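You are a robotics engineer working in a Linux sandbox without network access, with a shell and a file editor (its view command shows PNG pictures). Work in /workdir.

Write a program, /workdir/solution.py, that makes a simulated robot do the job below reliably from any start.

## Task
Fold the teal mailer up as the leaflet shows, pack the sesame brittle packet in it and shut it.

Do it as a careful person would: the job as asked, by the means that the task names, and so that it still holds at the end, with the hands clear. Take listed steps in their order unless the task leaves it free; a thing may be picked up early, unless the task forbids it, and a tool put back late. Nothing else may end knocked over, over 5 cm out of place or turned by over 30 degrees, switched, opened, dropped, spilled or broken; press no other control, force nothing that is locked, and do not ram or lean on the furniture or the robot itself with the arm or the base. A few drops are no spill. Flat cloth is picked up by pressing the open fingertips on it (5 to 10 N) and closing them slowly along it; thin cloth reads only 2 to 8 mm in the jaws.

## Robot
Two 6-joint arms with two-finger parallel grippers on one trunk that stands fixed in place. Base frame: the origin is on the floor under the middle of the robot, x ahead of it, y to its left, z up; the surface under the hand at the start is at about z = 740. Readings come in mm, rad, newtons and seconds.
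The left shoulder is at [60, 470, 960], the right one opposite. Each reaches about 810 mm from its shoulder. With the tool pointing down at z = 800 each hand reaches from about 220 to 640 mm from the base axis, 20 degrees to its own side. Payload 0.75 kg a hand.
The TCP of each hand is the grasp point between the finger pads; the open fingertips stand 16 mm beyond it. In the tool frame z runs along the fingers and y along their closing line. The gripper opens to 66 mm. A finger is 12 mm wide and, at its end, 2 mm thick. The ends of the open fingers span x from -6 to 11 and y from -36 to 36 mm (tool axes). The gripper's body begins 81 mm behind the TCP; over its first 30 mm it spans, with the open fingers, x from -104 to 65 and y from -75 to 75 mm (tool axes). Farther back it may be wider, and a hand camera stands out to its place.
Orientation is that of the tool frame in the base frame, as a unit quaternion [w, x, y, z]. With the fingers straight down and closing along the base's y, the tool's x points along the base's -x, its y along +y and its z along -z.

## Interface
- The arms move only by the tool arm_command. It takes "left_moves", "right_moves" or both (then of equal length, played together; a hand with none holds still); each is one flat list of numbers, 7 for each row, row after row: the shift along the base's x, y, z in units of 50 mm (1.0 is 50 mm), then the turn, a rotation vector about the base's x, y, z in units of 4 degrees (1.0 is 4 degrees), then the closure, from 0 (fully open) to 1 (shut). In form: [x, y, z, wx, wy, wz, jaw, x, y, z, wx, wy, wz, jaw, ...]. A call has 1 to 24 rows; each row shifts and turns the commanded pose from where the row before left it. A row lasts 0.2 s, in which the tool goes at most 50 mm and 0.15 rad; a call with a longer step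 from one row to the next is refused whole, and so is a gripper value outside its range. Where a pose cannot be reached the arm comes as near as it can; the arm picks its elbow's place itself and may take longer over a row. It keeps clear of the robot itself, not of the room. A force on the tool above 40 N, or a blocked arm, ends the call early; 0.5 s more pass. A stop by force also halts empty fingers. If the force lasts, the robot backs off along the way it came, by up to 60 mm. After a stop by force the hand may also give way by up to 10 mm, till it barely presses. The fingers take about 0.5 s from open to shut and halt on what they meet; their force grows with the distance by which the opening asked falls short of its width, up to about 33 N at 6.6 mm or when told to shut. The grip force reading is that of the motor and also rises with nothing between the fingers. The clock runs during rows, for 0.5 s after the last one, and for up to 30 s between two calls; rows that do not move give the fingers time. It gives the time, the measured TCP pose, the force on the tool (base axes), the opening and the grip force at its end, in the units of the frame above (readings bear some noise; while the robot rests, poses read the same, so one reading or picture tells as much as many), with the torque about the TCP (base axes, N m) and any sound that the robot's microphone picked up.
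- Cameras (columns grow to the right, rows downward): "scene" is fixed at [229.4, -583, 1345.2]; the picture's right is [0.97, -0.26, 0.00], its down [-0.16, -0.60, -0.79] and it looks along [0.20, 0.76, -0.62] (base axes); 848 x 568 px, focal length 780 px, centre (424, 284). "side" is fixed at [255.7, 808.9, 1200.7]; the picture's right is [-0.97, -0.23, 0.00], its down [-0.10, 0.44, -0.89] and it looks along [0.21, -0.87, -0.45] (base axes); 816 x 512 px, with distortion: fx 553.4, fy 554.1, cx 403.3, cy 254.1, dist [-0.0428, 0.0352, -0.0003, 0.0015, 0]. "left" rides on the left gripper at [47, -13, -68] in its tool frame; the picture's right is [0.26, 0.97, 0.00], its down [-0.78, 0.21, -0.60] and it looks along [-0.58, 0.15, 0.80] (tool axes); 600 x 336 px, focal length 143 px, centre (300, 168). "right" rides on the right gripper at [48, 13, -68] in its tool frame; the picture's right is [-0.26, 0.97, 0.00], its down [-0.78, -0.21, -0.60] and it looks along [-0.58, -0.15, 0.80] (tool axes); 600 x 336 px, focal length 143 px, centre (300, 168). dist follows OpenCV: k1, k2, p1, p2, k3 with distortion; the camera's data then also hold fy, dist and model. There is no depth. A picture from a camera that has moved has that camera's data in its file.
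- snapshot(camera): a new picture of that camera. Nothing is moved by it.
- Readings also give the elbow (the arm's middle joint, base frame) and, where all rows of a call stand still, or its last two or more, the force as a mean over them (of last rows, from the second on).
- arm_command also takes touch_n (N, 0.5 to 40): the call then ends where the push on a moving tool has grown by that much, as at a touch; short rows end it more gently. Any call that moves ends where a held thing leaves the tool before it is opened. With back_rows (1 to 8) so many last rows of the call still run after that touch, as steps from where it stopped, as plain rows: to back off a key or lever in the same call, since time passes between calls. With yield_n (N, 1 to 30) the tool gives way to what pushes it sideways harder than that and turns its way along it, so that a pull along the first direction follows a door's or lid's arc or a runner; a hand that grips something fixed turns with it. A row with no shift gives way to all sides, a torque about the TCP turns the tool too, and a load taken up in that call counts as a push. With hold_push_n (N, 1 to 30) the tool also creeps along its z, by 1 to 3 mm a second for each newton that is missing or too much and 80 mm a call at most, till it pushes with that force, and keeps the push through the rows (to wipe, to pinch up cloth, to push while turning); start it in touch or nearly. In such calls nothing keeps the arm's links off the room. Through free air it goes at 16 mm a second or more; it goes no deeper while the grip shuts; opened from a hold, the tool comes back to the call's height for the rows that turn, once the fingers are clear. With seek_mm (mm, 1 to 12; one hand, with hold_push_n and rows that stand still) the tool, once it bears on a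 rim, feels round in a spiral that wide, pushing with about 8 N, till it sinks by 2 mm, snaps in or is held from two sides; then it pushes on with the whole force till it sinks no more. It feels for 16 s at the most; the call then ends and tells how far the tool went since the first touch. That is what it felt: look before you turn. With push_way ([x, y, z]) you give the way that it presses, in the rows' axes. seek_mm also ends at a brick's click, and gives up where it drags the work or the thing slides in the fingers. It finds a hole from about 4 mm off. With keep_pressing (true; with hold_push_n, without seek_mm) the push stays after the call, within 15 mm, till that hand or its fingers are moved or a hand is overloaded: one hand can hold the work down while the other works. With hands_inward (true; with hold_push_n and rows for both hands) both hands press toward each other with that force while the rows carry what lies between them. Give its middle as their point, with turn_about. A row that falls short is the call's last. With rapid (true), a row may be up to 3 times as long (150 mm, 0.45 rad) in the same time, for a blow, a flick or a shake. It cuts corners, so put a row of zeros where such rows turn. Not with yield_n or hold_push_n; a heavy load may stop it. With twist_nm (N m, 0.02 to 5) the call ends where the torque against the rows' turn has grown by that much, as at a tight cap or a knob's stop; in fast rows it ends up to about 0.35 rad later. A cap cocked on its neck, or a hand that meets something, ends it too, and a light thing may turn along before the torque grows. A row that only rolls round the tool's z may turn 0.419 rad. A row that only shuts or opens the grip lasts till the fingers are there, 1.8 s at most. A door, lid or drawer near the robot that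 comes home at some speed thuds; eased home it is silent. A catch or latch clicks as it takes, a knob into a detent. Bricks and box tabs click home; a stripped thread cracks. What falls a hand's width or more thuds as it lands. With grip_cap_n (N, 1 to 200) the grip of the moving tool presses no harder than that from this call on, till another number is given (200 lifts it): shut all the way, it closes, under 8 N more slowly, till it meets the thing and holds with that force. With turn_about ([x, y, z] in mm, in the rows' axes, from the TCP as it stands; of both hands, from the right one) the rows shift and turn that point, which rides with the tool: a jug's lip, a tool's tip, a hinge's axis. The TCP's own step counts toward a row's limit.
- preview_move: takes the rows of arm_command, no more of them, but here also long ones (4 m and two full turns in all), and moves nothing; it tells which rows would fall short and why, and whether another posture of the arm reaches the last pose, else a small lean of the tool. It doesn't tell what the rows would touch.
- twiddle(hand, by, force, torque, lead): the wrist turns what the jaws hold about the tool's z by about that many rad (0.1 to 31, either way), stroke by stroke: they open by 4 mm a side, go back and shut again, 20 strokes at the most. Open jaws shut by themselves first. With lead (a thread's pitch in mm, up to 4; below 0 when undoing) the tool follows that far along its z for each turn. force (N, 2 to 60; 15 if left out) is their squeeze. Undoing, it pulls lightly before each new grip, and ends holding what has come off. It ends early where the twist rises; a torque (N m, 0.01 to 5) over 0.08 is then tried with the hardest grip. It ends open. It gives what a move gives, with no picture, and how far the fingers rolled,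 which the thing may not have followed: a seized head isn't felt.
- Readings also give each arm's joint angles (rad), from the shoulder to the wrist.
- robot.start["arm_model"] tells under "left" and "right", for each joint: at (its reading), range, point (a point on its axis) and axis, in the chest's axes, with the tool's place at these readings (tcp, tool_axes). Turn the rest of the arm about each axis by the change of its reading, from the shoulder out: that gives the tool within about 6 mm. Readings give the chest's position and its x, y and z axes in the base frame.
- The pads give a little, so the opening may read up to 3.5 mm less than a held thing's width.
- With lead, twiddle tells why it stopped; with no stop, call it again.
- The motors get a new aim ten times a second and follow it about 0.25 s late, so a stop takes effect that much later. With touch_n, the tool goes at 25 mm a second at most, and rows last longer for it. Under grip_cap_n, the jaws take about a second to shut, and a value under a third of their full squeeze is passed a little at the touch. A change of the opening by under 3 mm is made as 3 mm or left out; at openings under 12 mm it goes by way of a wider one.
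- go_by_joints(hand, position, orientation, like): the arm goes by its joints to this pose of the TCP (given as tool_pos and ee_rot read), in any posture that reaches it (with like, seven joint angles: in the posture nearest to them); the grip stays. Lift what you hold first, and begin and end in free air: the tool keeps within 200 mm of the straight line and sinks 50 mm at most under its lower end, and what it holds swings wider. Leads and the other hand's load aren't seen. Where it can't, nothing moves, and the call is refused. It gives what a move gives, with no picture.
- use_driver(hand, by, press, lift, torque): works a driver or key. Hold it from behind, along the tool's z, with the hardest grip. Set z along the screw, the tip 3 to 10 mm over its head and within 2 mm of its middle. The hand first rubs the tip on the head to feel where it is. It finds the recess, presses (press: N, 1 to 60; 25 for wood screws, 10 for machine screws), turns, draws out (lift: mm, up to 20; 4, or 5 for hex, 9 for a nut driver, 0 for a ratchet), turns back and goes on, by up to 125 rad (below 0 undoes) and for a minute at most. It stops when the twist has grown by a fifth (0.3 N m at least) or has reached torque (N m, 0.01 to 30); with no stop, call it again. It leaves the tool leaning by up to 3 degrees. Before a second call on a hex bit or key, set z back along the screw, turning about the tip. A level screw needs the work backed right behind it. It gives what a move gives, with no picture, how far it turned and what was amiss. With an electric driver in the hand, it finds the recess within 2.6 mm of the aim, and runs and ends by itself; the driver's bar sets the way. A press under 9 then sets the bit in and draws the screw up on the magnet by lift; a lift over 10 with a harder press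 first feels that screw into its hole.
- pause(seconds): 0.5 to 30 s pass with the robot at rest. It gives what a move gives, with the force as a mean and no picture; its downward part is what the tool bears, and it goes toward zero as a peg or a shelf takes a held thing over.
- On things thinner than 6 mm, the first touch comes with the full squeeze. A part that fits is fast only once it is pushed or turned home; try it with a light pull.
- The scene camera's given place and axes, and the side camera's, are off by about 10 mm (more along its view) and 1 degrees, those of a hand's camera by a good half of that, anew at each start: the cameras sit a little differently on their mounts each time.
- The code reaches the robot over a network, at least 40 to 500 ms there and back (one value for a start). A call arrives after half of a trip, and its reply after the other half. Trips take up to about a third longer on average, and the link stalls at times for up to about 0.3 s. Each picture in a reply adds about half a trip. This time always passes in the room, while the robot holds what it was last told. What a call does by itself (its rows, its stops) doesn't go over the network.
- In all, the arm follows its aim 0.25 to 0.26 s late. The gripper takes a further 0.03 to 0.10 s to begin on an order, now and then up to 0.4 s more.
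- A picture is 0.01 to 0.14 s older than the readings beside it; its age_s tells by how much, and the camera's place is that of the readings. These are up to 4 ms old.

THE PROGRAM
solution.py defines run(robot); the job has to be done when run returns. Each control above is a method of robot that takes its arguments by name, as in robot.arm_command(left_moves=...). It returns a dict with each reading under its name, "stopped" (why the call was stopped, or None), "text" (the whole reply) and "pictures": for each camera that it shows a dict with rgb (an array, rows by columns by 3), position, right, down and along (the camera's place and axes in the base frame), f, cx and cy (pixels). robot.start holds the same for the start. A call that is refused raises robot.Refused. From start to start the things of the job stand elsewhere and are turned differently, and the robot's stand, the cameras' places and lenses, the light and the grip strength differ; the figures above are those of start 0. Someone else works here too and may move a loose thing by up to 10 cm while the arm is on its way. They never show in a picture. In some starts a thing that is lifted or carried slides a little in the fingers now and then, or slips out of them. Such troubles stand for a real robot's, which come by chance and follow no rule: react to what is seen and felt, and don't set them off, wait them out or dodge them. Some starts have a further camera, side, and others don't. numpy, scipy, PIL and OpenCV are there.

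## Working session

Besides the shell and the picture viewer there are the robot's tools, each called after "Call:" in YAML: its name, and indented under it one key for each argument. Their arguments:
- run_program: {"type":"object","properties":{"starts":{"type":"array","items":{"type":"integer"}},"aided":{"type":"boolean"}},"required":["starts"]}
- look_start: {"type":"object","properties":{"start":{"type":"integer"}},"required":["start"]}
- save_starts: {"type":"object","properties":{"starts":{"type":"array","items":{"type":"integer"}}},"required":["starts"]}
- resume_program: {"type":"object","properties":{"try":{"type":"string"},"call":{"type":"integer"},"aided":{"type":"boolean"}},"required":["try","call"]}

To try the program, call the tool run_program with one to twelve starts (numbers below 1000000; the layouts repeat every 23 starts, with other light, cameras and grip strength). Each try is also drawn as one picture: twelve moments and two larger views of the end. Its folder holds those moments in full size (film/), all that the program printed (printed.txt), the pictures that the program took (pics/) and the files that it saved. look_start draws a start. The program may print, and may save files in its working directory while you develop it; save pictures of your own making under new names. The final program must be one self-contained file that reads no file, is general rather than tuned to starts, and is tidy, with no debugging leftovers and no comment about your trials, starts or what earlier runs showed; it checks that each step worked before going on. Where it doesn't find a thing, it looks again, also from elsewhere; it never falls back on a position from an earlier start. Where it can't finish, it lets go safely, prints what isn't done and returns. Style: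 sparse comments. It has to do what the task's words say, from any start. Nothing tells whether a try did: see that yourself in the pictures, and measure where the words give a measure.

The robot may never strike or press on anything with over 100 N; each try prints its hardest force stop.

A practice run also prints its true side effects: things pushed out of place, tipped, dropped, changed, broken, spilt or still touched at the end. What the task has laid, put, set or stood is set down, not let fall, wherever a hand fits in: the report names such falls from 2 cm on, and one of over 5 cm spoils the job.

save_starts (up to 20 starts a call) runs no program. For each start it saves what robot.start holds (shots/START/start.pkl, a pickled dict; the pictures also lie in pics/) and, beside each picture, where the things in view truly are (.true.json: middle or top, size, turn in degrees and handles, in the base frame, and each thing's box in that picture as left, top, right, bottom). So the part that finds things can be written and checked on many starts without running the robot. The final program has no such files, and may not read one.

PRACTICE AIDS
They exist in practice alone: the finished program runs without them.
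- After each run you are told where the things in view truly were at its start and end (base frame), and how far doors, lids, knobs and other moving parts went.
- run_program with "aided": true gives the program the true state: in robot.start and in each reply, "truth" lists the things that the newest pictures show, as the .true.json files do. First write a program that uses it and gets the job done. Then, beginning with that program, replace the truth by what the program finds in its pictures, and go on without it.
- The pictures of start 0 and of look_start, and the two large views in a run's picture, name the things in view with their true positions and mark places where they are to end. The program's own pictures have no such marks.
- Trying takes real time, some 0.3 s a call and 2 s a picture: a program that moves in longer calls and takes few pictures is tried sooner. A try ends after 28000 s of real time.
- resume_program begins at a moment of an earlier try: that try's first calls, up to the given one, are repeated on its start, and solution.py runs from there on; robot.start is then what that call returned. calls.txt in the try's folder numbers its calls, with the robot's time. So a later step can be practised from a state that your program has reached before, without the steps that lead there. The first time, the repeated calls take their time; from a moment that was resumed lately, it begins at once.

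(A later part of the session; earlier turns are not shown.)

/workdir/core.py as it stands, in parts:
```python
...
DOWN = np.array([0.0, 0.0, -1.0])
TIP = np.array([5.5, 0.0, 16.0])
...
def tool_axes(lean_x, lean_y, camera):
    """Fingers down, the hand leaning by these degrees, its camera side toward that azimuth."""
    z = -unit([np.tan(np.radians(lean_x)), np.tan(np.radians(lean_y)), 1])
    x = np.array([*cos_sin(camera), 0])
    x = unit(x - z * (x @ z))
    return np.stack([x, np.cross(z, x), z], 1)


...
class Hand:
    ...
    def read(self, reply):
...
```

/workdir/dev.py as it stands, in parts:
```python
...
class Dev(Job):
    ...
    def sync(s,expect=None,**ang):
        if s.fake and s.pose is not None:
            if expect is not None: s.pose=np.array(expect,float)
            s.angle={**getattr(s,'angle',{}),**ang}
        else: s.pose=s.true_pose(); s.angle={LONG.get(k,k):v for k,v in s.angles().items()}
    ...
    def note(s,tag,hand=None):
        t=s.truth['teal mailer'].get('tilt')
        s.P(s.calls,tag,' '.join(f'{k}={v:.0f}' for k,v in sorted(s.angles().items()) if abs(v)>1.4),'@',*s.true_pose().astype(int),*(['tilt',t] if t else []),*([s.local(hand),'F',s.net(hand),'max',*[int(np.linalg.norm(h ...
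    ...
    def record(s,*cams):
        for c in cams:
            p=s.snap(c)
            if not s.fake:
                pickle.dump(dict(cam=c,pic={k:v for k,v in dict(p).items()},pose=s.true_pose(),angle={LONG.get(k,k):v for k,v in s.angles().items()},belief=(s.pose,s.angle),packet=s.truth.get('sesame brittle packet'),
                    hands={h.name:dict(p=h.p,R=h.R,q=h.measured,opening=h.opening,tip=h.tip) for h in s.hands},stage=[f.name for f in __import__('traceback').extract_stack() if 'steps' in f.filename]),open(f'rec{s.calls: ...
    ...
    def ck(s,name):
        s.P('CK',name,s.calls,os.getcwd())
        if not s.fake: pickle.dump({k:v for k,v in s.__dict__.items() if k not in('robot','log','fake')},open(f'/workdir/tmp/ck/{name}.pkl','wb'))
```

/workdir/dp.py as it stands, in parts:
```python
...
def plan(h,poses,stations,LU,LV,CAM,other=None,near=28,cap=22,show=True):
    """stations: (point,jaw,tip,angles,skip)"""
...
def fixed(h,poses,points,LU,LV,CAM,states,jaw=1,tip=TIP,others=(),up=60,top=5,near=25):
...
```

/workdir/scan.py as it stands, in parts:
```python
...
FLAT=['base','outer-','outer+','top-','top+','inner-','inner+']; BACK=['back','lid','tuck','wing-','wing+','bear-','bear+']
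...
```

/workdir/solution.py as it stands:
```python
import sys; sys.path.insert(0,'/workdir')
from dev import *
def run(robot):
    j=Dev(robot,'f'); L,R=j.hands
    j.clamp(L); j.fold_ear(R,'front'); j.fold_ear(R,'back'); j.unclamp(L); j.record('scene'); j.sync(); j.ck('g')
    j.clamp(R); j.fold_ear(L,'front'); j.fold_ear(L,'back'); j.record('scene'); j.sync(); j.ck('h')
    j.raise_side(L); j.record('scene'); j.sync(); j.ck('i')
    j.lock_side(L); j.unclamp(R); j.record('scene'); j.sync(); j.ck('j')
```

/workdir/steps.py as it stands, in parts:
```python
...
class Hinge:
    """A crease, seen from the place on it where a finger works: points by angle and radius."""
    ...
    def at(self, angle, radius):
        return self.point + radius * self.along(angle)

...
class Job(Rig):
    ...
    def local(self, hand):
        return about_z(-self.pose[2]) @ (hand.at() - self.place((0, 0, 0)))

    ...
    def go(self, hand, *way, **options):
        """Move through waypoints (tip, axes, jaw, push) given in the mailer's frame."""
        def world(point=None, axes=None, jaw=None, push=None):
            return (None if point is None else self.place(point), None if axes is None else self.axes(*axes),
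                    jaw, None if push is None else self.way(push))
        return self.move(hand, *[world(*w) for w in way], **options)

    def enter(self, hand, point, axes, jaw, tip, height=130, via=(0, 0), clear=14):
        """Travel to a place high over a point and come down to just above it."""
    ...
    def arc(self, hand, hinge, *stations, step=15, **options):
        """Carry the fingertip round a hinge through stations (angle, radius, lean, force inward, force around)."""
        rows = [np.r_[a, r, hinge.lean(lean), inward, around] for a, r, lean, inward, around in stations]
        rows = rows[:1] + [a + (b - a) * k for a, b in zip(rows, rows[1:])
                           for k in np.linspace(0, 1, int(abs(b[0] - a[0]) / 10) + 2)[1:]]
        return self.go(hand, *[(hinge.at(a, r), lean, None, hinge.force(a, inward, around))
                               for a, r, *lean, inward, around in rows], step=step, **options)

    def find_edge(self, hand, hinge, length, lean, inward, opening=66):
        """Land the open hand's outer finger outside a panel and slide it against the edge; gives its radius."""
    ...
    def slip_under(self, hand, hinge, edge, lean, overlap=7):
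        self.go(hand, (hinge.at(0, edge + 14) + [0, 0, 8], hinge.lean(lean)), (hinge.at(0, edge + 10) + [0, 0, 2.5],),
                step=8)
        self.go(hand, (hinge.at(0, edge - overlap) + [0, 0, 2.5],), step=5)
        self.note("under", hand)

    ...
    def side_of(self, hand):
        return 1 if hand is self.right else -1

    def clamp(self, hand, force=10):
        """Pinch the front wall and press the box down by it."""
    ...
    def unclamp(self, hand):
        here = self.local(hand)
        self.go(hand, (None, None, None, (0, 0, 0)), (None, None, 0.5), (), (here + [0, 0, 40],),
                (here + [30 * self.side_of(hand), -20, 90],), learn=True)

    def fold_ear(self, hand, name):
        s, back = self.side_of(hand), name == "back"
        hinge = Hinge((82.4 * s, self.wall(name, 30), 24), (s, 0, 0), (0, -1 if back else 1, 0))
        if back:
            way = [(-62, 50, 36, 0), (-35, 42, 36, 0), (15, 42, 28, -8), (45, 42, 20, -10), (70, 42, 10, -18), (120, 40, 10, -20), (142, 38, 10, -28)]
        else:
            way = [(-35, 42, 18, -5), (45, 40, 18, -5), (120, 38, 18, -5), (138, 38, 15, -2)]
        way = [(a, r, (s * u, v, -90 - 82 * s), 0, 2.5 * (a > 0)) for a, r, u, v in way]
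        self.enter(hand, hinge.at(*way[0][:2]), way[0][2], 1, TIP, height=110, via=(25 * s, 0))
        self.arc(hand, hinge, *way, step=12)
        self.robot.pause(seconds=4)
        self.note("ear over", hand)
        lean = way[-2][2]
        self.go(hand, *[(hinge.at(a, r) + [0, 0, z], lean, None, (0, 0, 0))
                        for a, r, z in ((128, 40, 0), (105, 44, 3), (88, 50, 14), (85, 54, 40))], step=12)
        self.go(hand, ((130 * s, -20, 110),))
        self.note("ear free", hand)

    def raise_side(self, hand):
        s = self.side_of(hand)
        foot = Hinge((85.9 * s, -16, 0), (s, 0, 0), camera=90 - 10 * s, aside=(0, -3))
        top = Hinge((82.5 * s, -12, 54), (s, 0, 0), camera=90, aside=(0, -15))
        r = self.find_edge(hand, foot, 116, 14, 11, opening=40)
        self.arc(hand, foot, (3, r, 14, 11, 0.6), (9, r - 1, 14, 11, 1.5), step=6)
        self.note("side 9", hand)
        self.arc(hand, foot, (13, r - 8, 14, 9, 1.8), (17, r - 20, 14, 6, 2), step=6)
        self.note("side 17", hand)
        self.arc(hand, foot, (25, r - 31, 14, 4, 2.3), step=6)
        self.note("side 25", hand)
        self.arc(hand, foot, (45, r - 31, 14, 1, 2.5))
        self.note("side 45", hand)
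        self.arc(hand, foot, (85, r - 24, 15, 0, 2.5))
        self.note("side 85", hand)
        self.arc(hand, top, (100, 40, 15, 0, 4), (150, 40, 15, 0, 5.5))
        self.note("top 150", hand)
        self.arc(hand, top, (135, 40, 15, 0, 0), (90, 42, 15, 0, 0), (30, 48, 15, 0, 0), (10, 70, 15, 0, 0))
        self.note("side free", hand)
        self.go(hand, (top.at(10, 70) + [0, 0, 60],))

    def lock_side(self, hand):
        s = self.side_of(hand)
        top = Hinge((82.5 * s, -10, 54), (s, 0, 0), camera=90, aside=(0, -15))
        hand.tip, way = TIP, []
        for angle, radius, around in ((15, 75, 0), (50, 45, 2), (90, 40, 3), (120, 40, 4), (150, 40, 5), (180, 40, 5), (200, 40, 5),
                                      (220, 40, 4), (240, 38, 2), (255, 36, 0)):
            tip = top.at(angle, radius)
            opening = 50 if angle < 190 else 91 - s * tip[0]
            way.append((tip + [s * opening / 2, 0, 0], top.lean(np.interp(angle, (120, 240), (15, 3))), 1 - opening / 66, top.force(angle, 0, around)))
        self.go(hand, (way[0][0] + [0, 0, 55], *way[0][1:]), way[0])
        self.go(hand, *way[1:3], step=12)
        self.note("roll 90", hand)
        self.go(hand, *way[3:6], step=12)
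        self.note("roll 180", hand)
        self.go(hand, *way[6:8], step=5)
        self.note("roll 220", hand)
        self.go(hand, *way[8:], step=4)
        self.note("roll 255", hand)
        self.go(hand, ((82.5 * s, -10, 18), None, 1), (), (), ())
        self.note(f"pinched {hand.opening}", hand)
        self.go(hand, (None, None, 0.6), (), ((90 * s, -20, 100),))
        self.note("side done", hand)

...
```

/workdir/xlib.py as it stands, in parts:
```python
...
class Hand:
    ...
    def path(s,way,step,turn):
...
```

```bash
cd /workdir && ./lg 190
```

```text
142 clamped B=87 F=89 be+=-34 be-=-34 lid=-28 @ 379 40 -89 [-36.3 -58.8  35. ] F [ 3  1 14] max 14 8
147 ear over B=87 F=89 be+=-34 be-=-34 fe+=168 lid=-28 @ 379 40 -89 [ 51.3 -35.   24.8] F [10 -5  3] max 15 11
149 ear free B=87 F=89 be+=-34 be-=-34 fe+=98 lid=-28 @ 379 41 -89 [127.4 -21.1 110.1] F [-8  7 -3] max 15 11
155 ear over B=80 F=90 be+=154 be-=-34 fe+=98 lid=-33 @ 378 41 -89 [49.2 35.6 27.3] F [10 -6  4] max 16 12
157 ear free B=80 F=90 be+=89 be-=-34 fe+=98 lid=-33 @ 378 41 -89 [127.9 -17.7 111.2] F [-10   6  -4] max 15 12
CK g 159 /workdir/runs/042_start19
164 clamped B=80 F=88 be+=89 be-=-34 fe+=98 lid=-33 @ 374 41 -88 [ 34.8 -58.2  36.7] F [ 0  1 13] max 6 12
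169 ear over B=80 F=88 be+=89 be-=-34 fe+=98 fe-=162 lid=-33 @ 373 41 -88 [-53.4 -34.   23.9] F [-8 -3  2] max 8 15
171 ear free B=80 F=88 be+=89 be-=-34 fe+=98 fe-=94 lid=-33 @ 373 41 -88 [-129.2  -20.9  109.5] F [ 6  6 -4] max 9 15
177 ear over B=82 F=89 be+=89 be-=152 fe+=98 fe-=94 lid=-33 @ 373 41 -88 [-50.8  35.6  24.5] F [-9 -5  4] max 10 15
179 ear free B=81 F=89 be+=89 be-=88 fe+=98 fe-=94 lid=-33 @ 373 41 -88 [-129.2  -21.6  109.5] F [ 6  4 -5] max 8 16
CK h 180 /workdir/runs/042_start19
186 landed B=81 F=89 be+=89 be-=88 fe+=98 fe-=94 lid=-33 @ 373 41 -88 [-214.   -17.5    0.3] F [ 0 -2  8] max 8 15
187 edge B=81 F=89 be+=89 be-=88 fe+=98 fe-=94 lid=-33 @ 373 41 -88 [-198.4  -17.1    0.4] F [-13  -8  14] max 20 14
189 side 9 B=81 F=89 be+=89 be-=88 fe+=98 fe-=94 i-=9 lid=-33 t-=9 @ 374 39 -89 [-194.1  -12.5   19.3] F [-10   1  -6] max 11 17
190 side 17 B=81 F=91 be+=89 be-=88 fe+=98 fe-=94 i-=15 lid=-33 t-=10 @ 375 36 -90 [-187.6   -9.5   25.3] F [-31  -7  10] max 33 20
  > 191 ['stops so far: 1, the hardest at 40 N', 'stopped in row 4 (left hand): the force on the tool passed its limit at 40 N (the readings are from after the stop); the commanded pose is n
```

```bash
cd /workdir && cat > tmp/s.py <<'E'
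import sys; sys.path.insert(0,'/workdir')
from dp import *
h=sys.argv[1]; s=1 if h=='right' else -1; k='+' if s>0 else '-'
H=Hinge((82.4*s,55,24),(s,0,0),(0,-1,0))
st=[]
for a,r,z in ((-52,54,60),(-52,54,0),(-30,42,0),(0,42,0),(30,42,0),(65,42,0),(100,40,0),(125,40,0),(142,38,0)):
    st.append((H.at(a,r)+[0,0,z]+([20*s,0,0] if z else [0,0,0]),1,TIP,{'front':88,'back':87,'lid':-25,'fear'+k:96,'bear'+k:max(a,-35)},FLAT+['bear'+k]))
cams=[c*1 for c in (range(100,261,20) if s>0 else range(-80,81,20))]
plan(h,[(385,40,-90),(378,50,-92)] if s<0 else [(385,40,-90),(385,90,-90)],st,[s*x for x in (0,10,20,30,40,50)],range(-40,11,10),cams,other=((-35*s,-56,37),(-28*s,0,-90+90*s)))
E
time (python3 tmp/s.py right > tmp/o1 & python3 tmp/s.py left > tmp/o2; wait); cat tmp/o1 tmp/o2; cat hull.py
```

```text
right margin 15
   [136.  98.  84.] (50, -10, 240) {}
   [116.  98.  24.] (50, -10, 240) {'table': 17, 'q1': 18}
   [119.  76.  24.] (50, -10, 220) {'table': 15}
   [124.  55.  24.] (40, 0, 200) {}
   [119.  34.  24.] (30, 0, 180) {'box': 17}
   [100.  17.  24.] (20, -10, 180) {'box': 19, 'q5': 19}
   [75. 16. 24.] (20, -10, 180) {'box': 15}
   [59. 22. 24.] (10, -20, 200) {'box': 17, 'q1': 17}
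   [52. 32. 24.] (20, -20, 200) {'box': 15, 'q5': 16}
left margin 15
   [-136.   98.   84.] (-50, -10, -80) {}
   [-116.   98.   24.] (-50, -10, -80) {}
   [-119.   76.   24.] (-50, -10, -80) {}
   [-124.   55.   24.] (-40, -10, -80) {}
   [-119.   34.   24.] (-30, -10, -80) {'box': 16, 'q5': 15}
   [-100.   17.   24.] (-20, -10, -60) {'box': 19, 'q5': 15}
   [-75.  16.  24.] (-20, -10, -40) {'box': 15, 'q5': 15}
   [-59.  22.  24.] (-10, -20, -20) {'box': 17, 'q5': 16}
   [-52.  32.  24.] (-10, -20, -20) {'q5': 17}
import numpy as np
from scipy.spatial import cKDTree
def box(x,y,z,d=12):
    g=[np.linspace(a,b,max(2,int((b-a)/d)+2)) for a,b in (x,y,z)]; P=np.stack(np.meshgrid(*g),-1).reshape(-1,3)
    return P[np.any([(P[:,i]==g[i][0])|(P[:,i]==g[i][-1]) for i in range(3)],0)]
def fingers(j):
    o=33*(1-j); P=[]
    for d in np.linspace(0,97,17):
        for x in np.linspace(.5-min(d*.55,32),10.5+min(d*.19,14),4):
            for y in (o+d*.08,o+min(2+d*.5,75-o,42)): P+=[(x,y,16-d),(x,-y,16-d)]
    return np.array(P)
BODY=np.vstack([box((-35,35),(-75,75),(-111,-81)),box((-104,-35),(-30,30),(-125,-81)),box((35,65),(-30,30),(-100,-58)),box((-35,35),(-35,35),(-190,-111))])
def cloud(A,q,j):
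    p,R,J,P=A.fk(q,True); H=np.vstack([fingers(j),BODY])@R.T+p; H[:,2]+=max(0,740-H[:-len(BODY),2].min())
    return H,np.vstack([np.linspace(P[2],P[4],16),np.linspace(P[4],p-R[:,2]*190,3)])
def clash(A,q,j):
    C={h:cloud(A[h],q[h],j[h]) for h in A}; o={}
    (a,la),(b,lb)=C.values(); ta,tb=cKDTree(a),cKDTree(b)
    o['hands']=min(ta.query(b)[0].min()-8,ta.query(lb)[0].min()-35,tb.query(la)[0].min()-35,cKDTree(la).query(lb)[0].min()-70)
    for h,(a,l) in C.items():
        o[h+' table']=a[-len(BODY):,2].min()-740
        d=lambda a:np.hypot(np.maximum(a[:,0]-177,0),np.maximum(a[:,2]-833,0)).min()
        o[h+' platform']=min(d(a)-15,d(l)-50)
    return o
real	0m8.596s
user	0m16.614s
sys	0m0.096s
```

```bash
cd /workdir && python3 - <<'E'
s=open('steps.py').read()
a=s.index("        if back:\n            way = [(-62"); b=s.index("        self.enter(hand, hinge.at(*way[0][:2])")
s=s[:a]+'''        if back:
            way = [(-52, 54, 48, -10, 20), (-30, 42, 48, -10, 25), (0, 42, 40, -8, 35), (30, 42, 30, -10, 45),
                   (65, 42, 20, -10, 55), (100, 40, 18, -12, 62), (125, 40, 12, -20, 70), (144, 38, 12, -22, 70)]
        else:
            way = [(-35, 42, 18, -5, 82), (45, 40, 18, -5, 82), (120, 38, 18, -5, 82), (135, 38, 15, -2, 82)]
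        way = [(a, r, (s * u, v, -90 - camera * s), 0, 2.5 * (a > 0)) for a, r, u, v, camera in way]
'''+s[b:]
a=s.index("        r = self.find_edge(hand, foot, 116, 14"); b=s.index('        self.note("side 45", hand)')
s=s[:a]+'''        r = self.find_edge(hand, foot, 116, 20, 11, opening=40)
        bend = Hinge(foot.at(0, 54), foot.out, camera=foot.camera, aside=foot.aside)
        self.arc(hand, bend, (5, r - 54, 20, 11, 0.6), (18, r - 54, 20, 11, 1.5), step=6)
        self.note("side 18", hand)
        self.arc(hand, bend, (25, r - 54, 23, 10, 2), (48, r - 55, 30, 7, 4), step=6)
        self.note("side 48", hand)
        self.arc(hand, bend, (50, r - 60, 30, 6, 4), (50, 40, 30, 3, 5), step=6)
        self.note("side under", hand)
        self.arc(hand, foot, (24, 84, 28, 2, 3), (45, 82, 20, 1, 2.5))
'''+s[b:]
s=s.replace("(85, r - 24, 15, 0, 2.5)","(85, 88, 15, 0, 2.5)")
open('steps.py','w').write(s)
E
python3 dry.py 19
```

```text
FAIL Trouble('the left arm cannot reach [361. 253. 745.]') ['find_edge:90', 'go:50', 'move:227', 'line:167']
run:6 fold_ear:216 {left q5: 18}
run:7 raise_side:229 {left j6: 1}
```

```bash
cd /workdir && cat > tmp/s.py <<'E'
import sys; sys.path.insert(0,'/workdir')
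from dp import *
h=sys.argv[1]; s=1 if h=='right' else -1; k='+' if s>0 else '-'
poses=[(385,30,-90),(378,50,-92)] if s<0 else [(385,40,-90),(385,100,-90),(378,-20,-90)]
base={'front':88,'back':87,'lid':-25,'fear*':96,'bear*':90}
other=[((-35*s,-56,37),(-28*s,0,-90+90*s),1)]
for name,pt,lu,jaw in (('land',(213,-10,2),20,.4),('peel',(180,-10,44),30,.4),('under',(165,-10,30),30,.4),('45',(144,-10,58),20,.4),('85',(93,-10,88),15,.4),('top',(48,-10,74),15,.4),('roll',(42,-10,54),9,.25),('lock',(60,-10,18),3,.5)):
  for cams in (range(70,111,10),range(-110,-69,10)):
    side=np.sign(tool_axes(0,0,cams[2])[0,1]*s)*(-1 if name in('roll','lock') else 1)
    print(name,end=' '); fixed(h,poses,[np.array(pt)*[s,1,1]],[lu*s],range(-24,13,6),cams,[(base,FLAT+['fear'+k,'bear'+k])],jaw=jaw,tip=TIP+side*JAW*(1-jaw),others=other,top=1,up=30)
    print('',end='')
E
time (python3 tmp/s.py right > tmp/o1 & python3 tmp/s.py left > tmp/o2; wait); cat tmp/o1 tmp/o2 | sed 's/array//; s/np.float64//g'
```

```text
land (([213., -10.,   2.]), (20, 12, 70), {'j6': 14})
land (([213., -10.,   2.]), (20, 12, -70), {})
peel (([180., -10.,  44.]), (30, 12, 70), {'j6': 5})
peel (([180., -10.,  44.]), (30, 12, -70), {})
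under (([165., -10.,  30.]), (30, 12, 70), {'j6': 5})
under (([165., -10.,  30.]), (30, 6, -110), {})
45 (([144., -10.,  58.]), (20, 6, 70), {})
45 (([144., -10.,  58.]), (20, 0, -110), {})
85 (([ 93., -10.,  88.]), (15, -6, 100), {})
85 (([ 93., -10.,  88.]), (15, -6, -70), {})
top (([ 48., -10.,  74.]), (15, 0, 100), {'hand': 11, 'q1': 13})
top (([ 48., -10.,  74.]), (15, -12, -110), {'hand': 15, 'q1': 18})
roll (([ 42., -10.,  54.]), (9, -18, 100), {})
roll (([ 42., -10.,  54.]), (9, -18, -80), {'q1': 21})
lock (([ 60., -10.,  18.]), (3, -6, 90), {'box': 15, 'hand': 18, 'q1': 12})
lock (([ 60., -10.,  18.]), (3, -18, -90), {'box': 21, 'hand': 18, 'q1': 15})
land (([-213.,  -10.,    2.]), (-20, 0, 70), {'q5': 20, 'j6': 13})
land (([-213.,  -10.,    2.]), (-20, 6, -90), {})
peel (([-180.,  -10.,   44.]), (-30, 0, 70), {'j6': 20})
peel (([-180.,  -10.,   44.]), (-30, 12, -70), {})
under (([-165.,  -10.,   30.]), (-30, 0, 70), {'j6': 21})
under (([-165.,  -10.,   30.]), (-30, 12, -90), {})
45 (([-144.,  -10.,   58.]), (-20, 0, 110), {})
45 (([-144.,  -10.,   58.]), (-20, 6, -70), {})
85 (([-93., -10.,  88.]), (-15, 0, 110), {})
85 (([-93., -10.,  88.]), (-15, 0, -70), {})
top (([-48., -10.,  74.]), (-15, 12, 110), {'box': 20, 'hand': 16})
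top (([-48., -10.,  74.]), (-15, -6, -70), {'box': 21, 'hand': 19})
roll (([-42., -10.,  54.]), (-9, 6, 90), {})
roll (([-42., -10.,  54.]), (-9, -12, -100), {})
lock (([-60., -10.,  18.]), (-3, 0, 90), {'hand': 18})
lock (([-60., -10.,  18.]), (-3, -18, -90), {'box': 21, 'hand': 18})
real	0m4.915s
user	0m8.551s
sys	0m0.068s
```

```bash
cd /workdir && python3 - <<'E'
s=open('steps.py').read()
s=s.replace("foot = Hinge((85.9 * s, -16, 0), (s, 0, 0), camera=90 - 10 * s, aside=(0, -3))","foot = Hinge((85.9 * s, -8, 0), (s, 0, 0), camera=-90, aside=(0, 2))")
s=s.replace("top = Hinge((82.5 * s, -12, 54), (s, 0, 0), camera=90, aside=(0, -15))","top = Hinge((82.5 * s, -8, 54), (s, 0, 0), camera=-90, aside=(0, -10))")
s=s.replace("top = Hinge((82.5 * s, -10, 54), (s, 0, 0), camera=90, aside=(0, -15))","top = Hinge((82.5 * s, -6, 54), (s, 0, 0), camera=-90, aside=(0, -15))")
open('steps.py','w').write(s)
E
python3 dry.py 19
```

```text
dry ok 205
run:6 fold_ear:216 {left q5: 18}
```

Call:
resume_program:
  try: "041_start19"
  call: 137
  aided: true

```text
start 19: the program crashed; ended at 394 s after 53 calls; force stops 1, the hardest at 40 N; side effects: gift mailer front is still touched; gift mailer left inner is still touched; picture: runs/043_start19/film.png
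truly, at the start (base frame, mm): teal mailer middle [420.0, -13.0, 741.0], turned 4.0 degrees; sesame brittle packet middle [466.0, -183.0, 753.0], turned -156.0 degrees; teal mailer inside top [420.0, -9.0, 743.0], turned 4.0 degrees; pleated sleeve middle [505.0, -400.0, 782.0], turned 90.0 degrees; carbon cartridge middle [395.0, -365.0, 776.0], turned 90.0 degrees; teal mailer left lid wing middle [315.0, 141.0, 741.0], turned to 0.0 degrees (shut 90.0, open 0.0); teal mailer left back ear middle [309.0, 59.0, 741.0], turned to 0.0 degrees (shut 90.0, open 0.0); teal mailer lid middle [409.0, 146.0, 741.0], turned to -0.0 degrees (shut 90.0, open 0.0); teal mailer back wall middle [414.0, 67.0, 741.0], turned to -0.0 degrees (shut 90.0, open 0.0); teal mailer tuck flap middle [404.0, 221.0, 741.0], turned to -0.0 degrees (shut 90.0, open 0.0); teal mailer left outer wall middle [308.0, -21.0, 741.0], turned to -0.0 degrees (shut 90.0, open 0.0); teal mailer left wall top middle [278.0, -23.0, 741.0], turned to 0.0 degrees (shut 90.0, open 0.0); teal mailer left inner wall middle [249.0, -25.0, 741.0], turned to 0.0 degrees (shut 90.0, open 0.0); teal mailer right lid wing middle [502.0, 154.0, 741.0], turned to 0.0 degrees (shut 90.0, open 0.0); teal mailer right back ear middle [520.0, 73.0, 741.0], turned to 0.0 degrees (shut 90.0, open 0.0); filter lever middle [286.0, -360.0, 749.0], turned -120.0 degrees
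truly, at the end (base frame, mm): teal mailer middle [377.0, 36.0, 741.0], turned -92.0 degrees; sesame brittle packet middle [498.0, -252.0, 753.0], turned -153.0 degrees; teal mailer inside top [381.0, 35.0, 743.0], turned -92.0 degrees; teal mailer right front ear middle [345.0, -43.0, 767.0], turned to 96.0 degrees (shut 90.0, open 0.0); teal mailer left inner wall middle [382.0, 194.0, 765.0], turned to 53.0 degrees (shut 90.0, open 0.0); teal mailer front wall middle [324.0, 37.0, 768.0], turned to 90.3 degrees (shut 90.0, open 0.0); teal mailer left wall top middle [382.0, 178.0, 742.0], turned to 6.5 degrees (shut 90.0, open 0.0); teal mailer left outer wall middle [381.0, 148.0, 741.0], turned to -0.1 degrees (shut 90.0, open 0.0); teal mailer left back ear middle [415.0, 119.0, 770.0], turned to 84.0 degrees (shut 90.0, open 0.0); teal mailer right outer wall middle [374.0, -77.0, 742.0], turned to 0.2 degrees (shut 90.0, open 0.0); teal mailer right back ear middle [410.0, -48.0, 770.0], turned to 88.5 degrees (shut 90.0, open 0.0); teal mailer left front ear middle [349.0, 118.0, 767.0], turned to 91.3 degrees (shut 90.0, open 0.0); teal mailer right wall top middle [373.0, -107.0, 742.0], turned to 0.9 degrees (shut 90.0, open 0.0); teal mailer left lid wing middle [476.0, 127.0, 836.0], turned to 0.2 degrees (shut 90.0, open 0.0); teal mailer back wall middle [436.0, 34.0, 768.0], turned to 80.3 degrees (shut 90.0, open 0.0); teal mailer right inner wall middle [373.0, -136.0, 742.0], turned to -0.1 degrees (shut 90.0, open 0.0)
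truly, parts that move: teal mailer left lid wing turns from 90 (shut) to 0 (open) degrees: 0 at the start, 0 to 0.2 on the way, 0.2 at the end; teal mailer left back ear turns from 90 (shut) to 0 (open) degrees: 0 at the start, -34.3 to 145.6 on the way, 84 at the end; teal mailer lid turns from 90 (shut) to 0 (open) degrees: -0 at the start, -28.5 to -0 on the way, -28.5 at the end; teal mailer back wall turns from 90 (shut) to 0 (open) degrees: -0 at the start, -0 to 88.2 on the way, 80.3 at the end; teal mailer tuck flap turns from 90 (shut) to 0 (open) degrees: -0 at the start, -0.9 to -0 on the way, -0.9 at the end; teal mailer left outer wall turns from 90 (shut) to 0 (open) degrees: -0 at the start, -0.1 to 2.6 on the way, -0.1 at the end; teal mailer left wall top turns from 90 (shut) to 0 (open) degrees: 0 at the start, 0 to 18 on the way, 6.5 at the end; teal mailer left inner wall turns from 90 (shut) to 0 (open) degrees: 0 at the start, 0 to 53 on the way, 53 at the end
Traceback (most recent call last):
  File "solution.py", line 7, in run
    j.raise_side(L); j.record('scene'); j.sync(); j.ck('i')
    ~~~~~~~~~~~~^^^
  File "/workdir/steps.py", line 235, in raise_side
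    self.arc(hand, bend, (50, r - 60, 30, 6, 4), (50, 40, 30, 3, 5), step=6)
    ~~~~~~~~^^^^^^^^^^^^^^^^^^^^^^^^^^^^^^^^^^^^^^^^^^^^^^^^^^^^^^^^^^^^^^^^
  File "/workdir/steps.py", line 82, in arc
    return self.go(hand, *[(hinge.at(a, r), lean, None, hinge.force(a, inward, around))
           ~~~~~~~^^^^^^^^^^^^^^^^^^^^^^^^^^^^^^^^^^^^^^^^^^^^^^^^^^^^^^^^^^^^^^^^^^^^^
  File "/workdir/steps.py", line 50, in go
    return self.move(hand, *[world(*w) for w in way], **options)
           ~~~~~~~~~^^^^^^^^^^^^^^^^^^^^^^^^^^^^^^^^^^^^^^^^^^^^
  File "/workdir/core.py", line 227, in move
    return self.play({hand: hand.line(way, step)}, **options)
           ~~~~~~~~~^^^^^^^^^^^^^^^^^^^^^^^^^^^^^^^^^^^^^^^^^
  File "/workdir/core.py", line 220, in play
    raise Trouble(reply["stopped"] or "an arm fell short")
core.Trouble: stopped in row 4 (left hand): the force on the tool passed its limit at 40 N (the readings are from after the stop); the commanded pose is now the measured one
```

```bash
cd /workdir && ./lg 190
```

```text
142 clamped B=87 F=89 be+=-34 be-=-34 lid=-28 @ 379 40 -90 [-36.8 -58.7  35.8] F [ 3  3 15] max 15 8
147 ear over B=87 F=89 be+=-34 be-=-34 fe+=165 lid=-28 @ 379 41 -89 [ 52.8 -33.4  24.5] F [10 -6  3] max 14 11
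149 ear free B=87 F=89 be+=-34 be-=-34 fe+=96 lid=-28 @ 379 41 -89 [127.3 -20.6 110.1] F [-9  7 -3] max 15 11
155 ear over B=82 F=89 be+=153 be-=-34 fe+=96 lid=-28 @ 379 41 -89 [49.  35.6 26.7] F [12 -7  2] max 15 14
157 ear free B=81 F=89 be+=89 be-=-34 fe+=96 lid=-28 @ 379 41 -89 [128.4 -18.1 110.6] F [-9  6 -5] max 15 11
CK g 159 /workdir/runs/043_start19
164 clamped B=81 F=88 be+=88 be-=-34 fe+=96 lid=-28 @ 374 42 -88 [ 34.8 -58.7  36.6] F [-1  2 12] max 6 12
169 ear over B=81 F=88 be+=88 be-=-34 fe+=96 fe-=157 lid=-28 @ 374 42 -88 [-54.7 -31.6  24. ] F [-8 -4  3] max 9 15
171 ear free B=81 F=88 be+=88 be-=-34 fe+=96 fe-=91 lid=-28 @ 374 42 -88 [-129.5  -20.3  109.7] F [ 7  6 -4] max 9 15
177 ear over B=82 F=89 be+=88 be-=146 fe+=96 fe-=91 lid=-28 @ 375 40 -90 [-50.9  35.7  24.3] F [-9 -5  2] max 10 15
179 ear free B=80 F=89 be+=88 be-=84 fe+=96 fe-=91 lid=-28 @ 375 40 -90 [-130.3  -21.1  108.8] F [ 7  4 -4] max 8 15
CK h 180 /workdir/runs/043_start19
185 landed B=80 F=89 be+=88 be-=84 fe+=96 fe-=91 lid=-28 @ 375 40 -89 [-214.4   -8.7    0. ] F [-2  0  7] max 6 15
186 edge B=80 F=89 be+=88 be-=84 fe+=96 fe-=91 lid=-28 @ 375 40 -89 [-196.1   -8.6    0.3] F [-8 -9 12] max 17 16
188 side 18 B=80 F=89 be+=88 be-=84 fe+=96 fe-=91 i-=6 lid=-28 o-=3 t-=6 @ 375 39 -90 [-192.1   -5.7   17.1] F [-9  1 -6] max 10 17
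189 side 48 B=80 F=89 be+=88 be-=84 fe+=96 fe-=91 i-=34 lid=-28 t-=18 @ 375 39 -90 [-175.7   -7.3   42.1] F [ 0  7 -4] max 8 16
  > 190 ['stops so far: 1, the hardest at 40 N', 'stopped in row 4 (left hand): the force on the tool passed its limit at 40 N (the readings are from after the stop); the commanded pose is n
```

```bash
cd /workdir && python3 - <<'E'
s=open('steps.py').read()
a=s.index("        self.arc(hand, bend, (5, r - 54"); b=s.index('        self.note("side 45", hand)')
s=s[:a]+'''        r -= 54
        self.arc(hand, bend, (5, r, 20, 11, 0.6), (18, r, 20, 11, 1.5), (30, r, 20, 11, 2.5), (50, r - 1, 20, 9, 4), step=6)
        self.note("side 50", hand)
        self.arc(hand, bend, (45, r - 1, 20, 6, 2), (28, r + 1, 20, 0, 0), (20, r + 16, 20, 0, 0), step=8)
        self.note("side released", hand)
        self.slip_under(hand, foot, r + 50, 28, 10)
        self.arc(hand, foot, (10, 94, 28, 1, 2), (24, 85, 28, 1, 3), (45, 82, 20, 1, 2.5), step=10)
'''+s[b:]
open('steps.py','w').write(s)
E
cat > solution.py <<'E'
import sys; sys.path.insert(0,'/workdir')
from dev import *
def run(robot):
    j=Dev(robot,'h'); L,R=j.hands
    j.raise_side(L); j.record('scene'); j.sync(); j.ck('i')
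    j.lock_side(L); j.unclamp(R); j.record('scene'); j.sync(); j.ck('j')
    j.clamp(L); j.raise_side(R); j.record('scene'); j.sync(); j.ck('k')
    j.lock_side(R); j.unclamp(L); j.record('scene'); j.sync(); j.ck('l')
E
python3 dry.py 19
```

```text
dry ok 237
run:5 raise_side:241 {hands: 5}
run:5 raise_side:243 {hands: 5}
```

Call:
resume_program:
  try: "043_start19"
  call: 180
  aided: true

```text
start 19: the program crashed; ended at 463 s after 42 calls; force stops 1, the hardest at 40 N; side effects: gift mailer front is still touched; gift mailer left inner is still touched; picture: runs/044_start19/film.png
truly, at the start (base frame, mm): teal mailer middle [420.0, -13.0, 741.0], turned 4.0 degrees; sesame brittle packet middle [466.0, -183.0, 753.0], turned -156.0 degrees; teal mailer inside top [420.0, -9.0, 743.0], turned 4.0 degrees; pleated sleeve middle [505.0, -400.0, 782.0], turned 90.0 degrees; carbon cartridge middle [395.0, -365.0, 776.0], turned 90.0 degrees; teal mailer left lid wing middle [315.0, 141.0, 741.0], turned to 0.0 degrees (shut 90.0, open 0.0); teal mailer left back ear middle [309.0, 59.0, 741.0], turned to 0.0 degrees (shut 90.0, open 0.0); teal mailer lid middle [409.0, 146.0, 741.0], turned to -0.0 degrees (shut 90.0, open 0.0); teal mailer back wall middle [414.0, 67.0, 741.0], turned to -0.0 degrees (shut 90.0, open 0.0); teal mailer tuck flap middle [404.0, 221.0, 741.0], turned to -0.0 degrees (shut 90.0, open 0.0); teal mailer left outer wall middle [308.0, -21.0, 741.0], turned to -0.0 degrees (shut 90.0, open 0.0); teal mailer left wall top middle [278.0, -23.0, 741.0], turned to 0.0 degrees (shut 90.0, open 0.0); teal mailer left inner wall middle [249.0, -25.0, 741.0], turned to 0.0 degrees (shut 90.0, open 0.0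); teal mailer right lid wing middle [502.0, 154.0, 741.0], turned to 0.0 degrees (shut 90.0, open 0.0); teal mailer right back ear middle [520.0, 73.0, 741.0], turned to 0.0 degrees (shut 90.0, open 0.0); filter lever middle [286.0, -360.0, 749.0], turned -120.0 degrees
truly, at the end (base frame, mm): teal mailer middle [372.0, 44.0, 741.0], turned -88.0 degrees; sesame brittle packet middle [498.0, -252.0, 753.0], turned -153.0 degrees; teal mailer inside top [376.0, 44.0, 743.0], turned -88.0 degrees; teal mailer right inner wall middle [379.0, -128.0, 747.0], turned to 2.9 degrees (shut 90.0, open 0.0); teal mailer left front ear middle [337.0, 125.0, 767.0], turned to 89.4 degrees (shut 90.0, open 0.0); teal mailer front wall middle [317.0, 41.0, 768.0], turned to 89.3 degrees (shut 90.0, open 0.0); teal mailer right wall top middle [377.0, -99.0, 742.0], turned to 6.0 degrees (shut 90.0, open 0.0); teal mailer left inner wall middle [367.0, 151.0, 796.0], turned to 64.4 degrees (shut 90.0, open 0.0); teal mailer right outer wall middle [376.0, -69.0, 742.0], turned to 0.6 degrees (shut 90.0, open 0.0); teal mailer left outer wall middle [367.0, 150.0, 758.0], turned to 38.1 degrees (shut 90.0, open 0.0); teal mailer left wall top middle [366.0, 172.0, 778.0], turned to 42.8 degrees (shut 90.0, open 0.0); teal mailer left back ear middle [403.0, 130.0, 770.0], turned to 83.9 degrees (shut 90.0, open 0.0); teal mailer right front ear middle [344.0, -38.0, 767.0], turned to 95.9 degrees (shut 90.0, open 0.0); teal mailer right back ear middle [409.0, -38.0, 770.0], turned to 88.4 degrees (shut 90.0, open 0.0); teal mailer back wall middle [429.0, 46.0, 768.0], turned to 81.5 degrees (shut 90.0, open 0.0); teal mailer right lid wing middle [470.0, -46.0, 836.0], turned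 to 0.2 degrees (shut 90.0, open 0.0)
truly, parts that move: teal mailer left lid wing turns from 90 (shut) to 0 (open) degrees: 0 at the start, 0 to 0.2 on the way, 0.2 at the end; teal mailer left back ear turns from 90 (shut) to 0 (open) degrees: 0 at the start, -34.3 to 145.6 on the way, 83.9 at the end; teal mailer lid turns from 90 (shut) to 0 (open) degrees: -0 at the start, -29.9 to -0 on the way, -29.9 at the end; teal mailer back wall turns from 90 (shut) to 0 (open) degrees: -0 at the start, -0 to 88.2 on the way, 81.5 at the end; teal mailer tuck flap turns from 90 (shut) to 0 (open) degrees: -0 at the start, -0.9 to -0 on the way, -0.9 at the end; teal mailer left outer wall turns from 90 (shut) to 0 (open) degrees: -0 at the start, -0 to 90.5 on the way, 38.1 at the end; teal mailer left wall top turns from 90 (shut) to 0 (open) degrees: 0 at the start, 0 to 76.1 on the way, 42.8 at the end; teal mailer left inner wall turns from 90 (shut) to 0 (open) degrees: 0 at the start, 0 to 111.3 on the way, 64.4 at the end
Traceback (most recent call last):
  File "solution.py", line 7, in run
    j.clamp(L); j.raise_side(R); j.record('scene'); j.sync(); j.ck('k')
                ~~~~~~~~~~~~^^^
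  File "/workdir/steps.py", line 236, in raise_side
    self.slip_under(hand, foot, r + 50, 28, 10)
    ~~~~~~~~~~~~~~~^^^^^^^^^^^^^^^^^^^^^^^^^^^^
  File "/workdir/steps.py", line 114, in slip_under
    self.go(hand, (hinge.at(0, edge - overlap) + [0, 0, 2.5],), step=5)
    ~~~~~~~^^^^^^^^^^^^^^^^^^^^^^^^^^^^^^^^^^^^^^^^^^^^^^^^^^^^^^^^^^^^
  File "/workdir/steps.py", line 50, in go
    return self.move(hand, *[world(*w) for w in way], **options)
           ~~~~~~~~~^^^^^^^^^^^^^^^^^^^^^^^^^^^^^^^^^^^^^^^^^^^^
  File "/workdir/core.py", line 227, in move
    return self.play({hand: hand.line(way, step)}, **options)
           ~~~~~~~~~^^^^^^^^^^^^^^^^^^^^^^^^^^^^^^^^^^^^^^^^^
  File "/workdir/core.py", line 220, in play
    raise Trouble(reply["stopped"] or "an arm fell short")
core.Trouble: stopped in row 4 (right hand): the force on the tool passed its limit at 40 N (the readings are from after the stop); the commanded pose is now the measured one
```

```bash
cd /workdir && ./lg 190
```

```text
185 landed B=80 F=89 be+=88 be-=84 fe+=96 fe-=91 lid=-28 @ 375 40 -89 [-214.3   -8.6    0.2] F [-2 -1  6] max 6 15
186 edge B=80 F=89 be+=88 be-=84 fe+=96 fe-=91 lid=-28 @ 375 40 -89 [-195.6   -8.6    0.2] F [-8 -9 12] max 16 15
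188 side 50 B=80 F=89 be+=88 be-=84 fe+=96 fe-=91 i-=35 lid=-28 t-=20 @ 375 39 -90 [-172.3   -5.4   44.5] F [-7  0 -3] max 7 16
189 side released B=80 F=89 be+=88 be-=84 fe+=96 fe-=91 i-=14 lid=-28 t-=6 @ 375 39 -90 [-206.4   -8.9   24.3] F [ 5  8 -5] max 10 15
191 under B=80 F=89 be+=88 be-=84 fe+=96 fe-=91 i-=14 lid=-28 t-=6 @ 375 39 -90 [-181.9   -8.2    1. ] F [-5 -7  4] max 9 16
192 side 45 B=80 F=89 be+=88 be-=84 fe+=96 fe-=91 i-=28 lid=-28 o-=30 t-=16 @ 375 39 -90 [-143.8   -6.9   59.6] F [-8 -7  2] max 10 16
193 side 85 B=80 F=89 be+=88 be-=85 fe+=96 fe-=91 i-=22 lid=-29 o-=73 t-=12 @ 375 39 -90 [-92.5  -8.7  87.3] F [-8 -6  0] max 10 16
194 top 150 B=80 F=89 be+=88 be-=90 fe+=96 fe-=91 i-=36 lid=-29 o-=90 t-=38 @ 375 39 -90 [-45.7 -10.4  70.6] F [-8 -4  4] max 9 16
195 side free B=80 F=89 be+=88 be-=84 fe+=96 fe-=91 i-=16 lid=-29 o-=46 t-=16 @ 375 39 -90 [-149.9   -8.5   66.1] F [ 7  7 -4] max 10 16
CK i 197 /workdir/runs/044_start19
199 roll 90 B=80 F=89 be+=88 be-=86 fe+=96 fe-=91 i-=18 lid=-29 o-=76 t-=19 @ 375 39 -90 [-105.4   -6.8   93.9] F [-8 -6  1] max 9 15
200 roll 180 B=80 F=89 be+=88 be-=88 fe+=96 fe-=91 i-=38 lid=-29 o-=84 t-=69 @ 375 39 -90 [-68.8  -7.7  49.3] F [-7 -5  2] max 8 15
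201 roll 220 B=81 F=89 be+=88 be-=89 fe+=96 fe-=91 i-=73 lid=-29 o-=88 t-=76 @ 375 39 -90 [-73.3  -7.8  24.4] F [-3 -2  5] max 6 14
202 roll 255 B=82 F=89 be+=88 be-=89 fe+=96 fe-=89 i-=96 lid=-29 o-=89 t-=75 @ 375 39 -90 [-77.   -7.6  20.7] F [11  5 -4] max 13 14
203 pinched 8.3 B=82 F=87 be+=88 be-=90 fe+=96 fe-=90 i-=111 lid=-29 o-=90 t-=69 @ 375 40 -89 [-78.9  -8.5  21.1] F [10  8  0] max 13 14
204 side done B=82 F=88 be+=88 be-=84 fe+=96 fe-=89 i-=59 lid=-30 o-=50 t-=41 @ 373 41 -88 [-88.1 -21.2  99.2] F [-1  1 -5] max 5 14
CK j 206 /workdir/runs/044_start19
211 clamped B=82 F=89 be+=88 be-=84 fe+=96 fe-=89 i-=68 lid=-30 o-=40 t-=44 @ 371 41 -88 [-34.5 -58.5  37.5] F [ 4  4 14] max 15 7
216 landed B=82 F=89 be+=88 be-=84 fe+=96 fe-=89 i-=68 lid=-30 o-=39 t-=44 @ 371 42 -88 [211.9  -8.2   1. ] F [0 3 7] max 15 7
217 edge B=82 F=89 be+=88 be-=84 fe+=96 fe-=89 i-=68 lid=-30 o-=39 t-=44 @ 371 42 -88 [195.3  -9.5   0.9] F [ 12 -11   9] max 15 18
219 side 50 B=82 F=90 be+=88 be-=84 fe+=96 fe-=89 i+=16 i-=66 lid=-30 o+=8 o-=39 t+=20 t-=44 @ 372 44 -87 [172.3  -9.1  32.9] F [ 6  0 -5] max 17 7
220 side released B=82 F=90 be+=88 be-=84 fe+=96 fe-=89 i+=3 i-=65 lid=-30 o-=38 t+=6 t-=43 @ 372 44 -88 [205.3 -10.2  15.1] F [-7 10 -5] max 15 12
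  > 222 ['stops so far: 1, the hardest at 40 N', 'stopped in row 4 (right hand): the force on the tool passed its limit at 40 N (the readings are from after the stop); the commanded pose is 
```

```bash
cd /workdir && python3 - <<'E'
s=open('steps.py').read()
a=s.index("        self.arc(hand, bend, (5, r, 20"); b=s.index('        self.note("side released", hand)')
s=s[:a]+'''        self.arc(hand, bend, (5, r, 20, 11, 0.6), (18, r, 20, 11, 1.5), (30, r, 20, 10, 2.5), (50, r - 1, 20, 6, 4),
                 (68, r - 2, 20, 4, 5), step=6)
        self.note("side 68", hand)
        self.arc(hand, bend, (62, r - 2, 20, 3, 2), (40, r + 1, 20, 0, 0), (25, r + 18, 20, 0, 0), step=8)
'''+s[b:]
s=s.replace("self.slip_under(hand, foot, r + 50, 28, 10)","self.slip_under(hand, foot, r + 48, 28, 10)")
s=s.replace('''    def raise_side(self, hand):''','''    def seat_ear(self, hand):
        """Press the back ear down onto the bottom, which draws the back wall upright."""
        s = self.side_of(hand)
        point = np.array([82 * s, 18, 38])
        self.enter(hand, point, (8 * s, -20, -90), 0.4, TIP, height=120, clear=32, via=(0, -15))
        self.go(hand, (point,), (None, None, 1), (), (), step=8)
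        self.go(hand, (point - [0, 0, 7], None, None, DOWN * 8), step=3)
        self.note("seated", hand)
        self.go(hand, (self.local(hand), None, None, (0, 0, 0)), (None, None, 0.5), (), (point + [0, -12, 45],), ((140 * s, -10, 110),))

    def raise_side(self, hand):''')
open('steps.py','w').write(s)
E
cat > solution.py <<'E'
import sys; sys.path.insert(0,'/workdir')
from dev import *
def run(robot):
    j=Dev(robot,'h'); L,R=j.hands
    j.seat_ear(L); j.raise_side(L); j.record('scene'); j.sync(); j.ck('i')
    j.lock_side(L); j.unclamp(R); j.record('scene'); j.sync(); j.ck('j'); assert j.fake or j.angle['outer-']>80
    j.clamp(L); j.raise_side(R); j.record('scene'); j.sync(); j.ck('k')
    j.lock_side(R); j.unclamp(L); j.record('scene'); j.sync(); j.ck('l')
E
python3 dry.py 19
```

```text
dry ok 243
run:5 raise_side:252 {hands: 5}
run:5 raise_side:254 {hands: 5}
```

Call:
resume_program:
  try: "043_start19"
  call: 180
  aided: true

```text
start 19: the program crashed; ended at 431 s after 27 calls; force stops 1, the hardest at 40 N; side effects: gift mailer front is still touched; gift mailer left side is still touched; gift mailer left roll is still touched; gift mailer left inner is still touched; picture: runs/045_start19/film.png
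truly, at the start (base frame, mm): teal mailer middle [420.0, -13.0, 741.0], turned 4.0 degrees; sesame brittle packet middle [466.0, -183.0, 753.0], turned -156.0 degrees; teal mailer inside top [420.0, -9.0, 743.0], turned 4.0 degrees; pleated sleeve middle [505.0, -400.0, 782.0], turned 90.0 degrees; carbon cartridge middle [395.0, -365.0, 776.0], turned 90.0 degrees; teal mailer left lid wing middle [315.0, 141.0, 741.0], turned to 0.0 degrees (shut 90.0, open 0.0); teal mailer left back ear middle [309.0, 59.0, 741.0], turned to 0.0 degrees (shut 90.0, open 0.0); teal mailer lid middle [409.0, 146.0, 741.0], turned to -0.0 degrees (shut 90.0, open 0.0); teal mailer back wall middle [414.0, 67.0, 741.0], turned to -0.0 degrees (shut 90.0, open 0.0); teal mailer tuck flap middle [404.0, 221.0, 741.0], turned to -0.0 degrees (shut 90.0, open 0.0); teal mailer left outer wall middle [308.0, -21.0, 741.0], turned to -0.0 degrees (shut 90.0, open 0.0); teal mailer left wall top middle [278.0, -23.0, 741.0], turned to 0.0 degrees (shut 90.0, open 0.0); teal mailer left inner wall middle [249.0, -25.0, 741.0], turned to 0.0 degrees (shut 90.0, open 0.0); teal mailer right lid wing middle [502.0, 154.0, 741.0], turned to 0.0 degrees (shut 90.0, open 0.0); teal mailer right back ear middle [520.0, 73.0, 741.0], turned to 0.0 degrees (shut 90.0, open 0.0); filter lever middle [286.0, -360.0, 749.0], turned -120.0 degrees
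truly, at the end (base frame, mm): teal mailer middle [375.0, 38.0, 741.0], turned -90.0 degrees; sesame brittle packet middle [498.0, -252.0, 753.0], turned -153.0 degrees; teal mailer inside top [379.0, 38.0, 743.0], turned -90.0 degrees; teal mailer left inner wall middle [375.0, 91.0, 797.0], turned to 11.5 degrees (shut 90.0, open 0.0); teal mailer left wall top middle [375.0, 120.0, 795.0], turned to 75.2 degrees (shut 90.0, open 0.0); teal mailer right front ear middle [344.0, -42.0, 767.0], turned to 96.0 degrees (shut 90.0, open 0.0); teal mailer left outer wall middle [375.0, 124.0, 768.0], turned to 90.7 degrees (shut 90.0, open 0.0); teal mailer front wall middle [320.0, 38.0, 768.0], turned to 89.0 degrees (shut 90.0, open 0.0); teal mailer left front ear middle [344.0, 117.0, 767.0], turned to 98.4 degrees (shut 90.0, open 0.0); teal mailer left back ear middle [409.0, 120.0, 770.0], turned to 92.7 degrees (shut 90.0, open 0.0); teal mailer right outer wall middle [375.0, -74.0, 742.0], turned to 0.2 degrees (shut 90.0, open 0.0); teal mailer right back ear middle [409.0, -44.0, 770.0], turned to 88.4 degrees (shut 90.0, open 0.0); teal mailer left lid wing middle [467.0, 132.0, 837.0], turned to 0.2 degrees (shut 90.0, open 0.0); teal mailer back wall middle [432.0, 39.0, 768.0], turned to 82.5 degrees (shut 90.0, open 0.0); teal mailer lid middle [467.0, 39.0, 836.0], turned to -28.6 degrees (shut 90.0, open 0.0); teal mailer right wall top middle [375.0, -104.0, 742.0], turned to 0.9 degrees (shut 90.0, open 0.0)
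truly, parts that move: teal mailer left lid wing turns from 90 (shut) to 0 (open) degrees: 0 at the start, 0 to 0.2 on the way, 0.2 at the end; teal mailer left back ear turns from 90 (shut) to 0 (open) degrees: 0 at the start, 0 to 92.7 on the way, 92.7 at the end; teal mailer lid turns from 90 (shut) to 0 (open) degrees: -0 at the start, -28.6 to -0 on the way, -28.6 at the end; teal mailer back wall turns from 90 (shut) to 0 (open) degrees: -0 at the start, -0 to 82.5 on the way, 82.5 at the end; teal mailer tuck flap turns from 90 (shut) to 0 (open) degrees: -0 at the start, -0 to -0 on the way, -0 at the end; teal mailer left outer wall turns from 90 (shut) to 0 (open) degrees: -0 at the start, -0.1 to 90.7 on the way, 90.7 at the end; teal mailer left wall top turns from 90 (shut) to 0 (open) degrees: 0 at the start, 0 to 81.8 on the way, 75.2 at the end; teal mailer left inner wall turns from 90 (shut) to 0 (open) degrees: 0 at the start, 0 to 17.3 on the way, 11.5 at the end
Traceback (most recent call last):
  File "solution.py", line 6, in run
    j.lock_side(L); j.unclamp(R); j.record('scene'); j.sync(); j.ck('j'); assert j.fake or j.angle['outer-']>80
    ~~~~~~~~~~~^^^
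  File "/workdir/steps.py", line 272, in lock_side
    self.go(hand, *way[6:8], step=5)
    ~~~~~~~^^^^^^^^^^^^^^^^^^^^^^^^^
  File "/workdir/steps.py", line 50, in go
    return self.move(hand, *[world(*w) for w in way], **options)
           ~~~~~~~~~^^^^^^^^^^^^^^^^^^^^^^^^^^^^^^^^^^^^^^^^^^^^
  File "/workdir/core.py", line 227, in move
    return self.play({hand: hand.line(way, step)}, **options)
           ~~~~~~~~~^^^^^^^^^^^^^^^^^^^^^^^^^^^^^^^^^^^^^^^^^
  File "/workdir/core.py", line 220, in play
    raise Trouble(reply["stopped"] or "an arm fell short")
core.Trouble: stopped in row 7 (left hand): the force on the tool passed its limit at 40 N (the readings are from after the stop); the commanded pose is now the measured one
```

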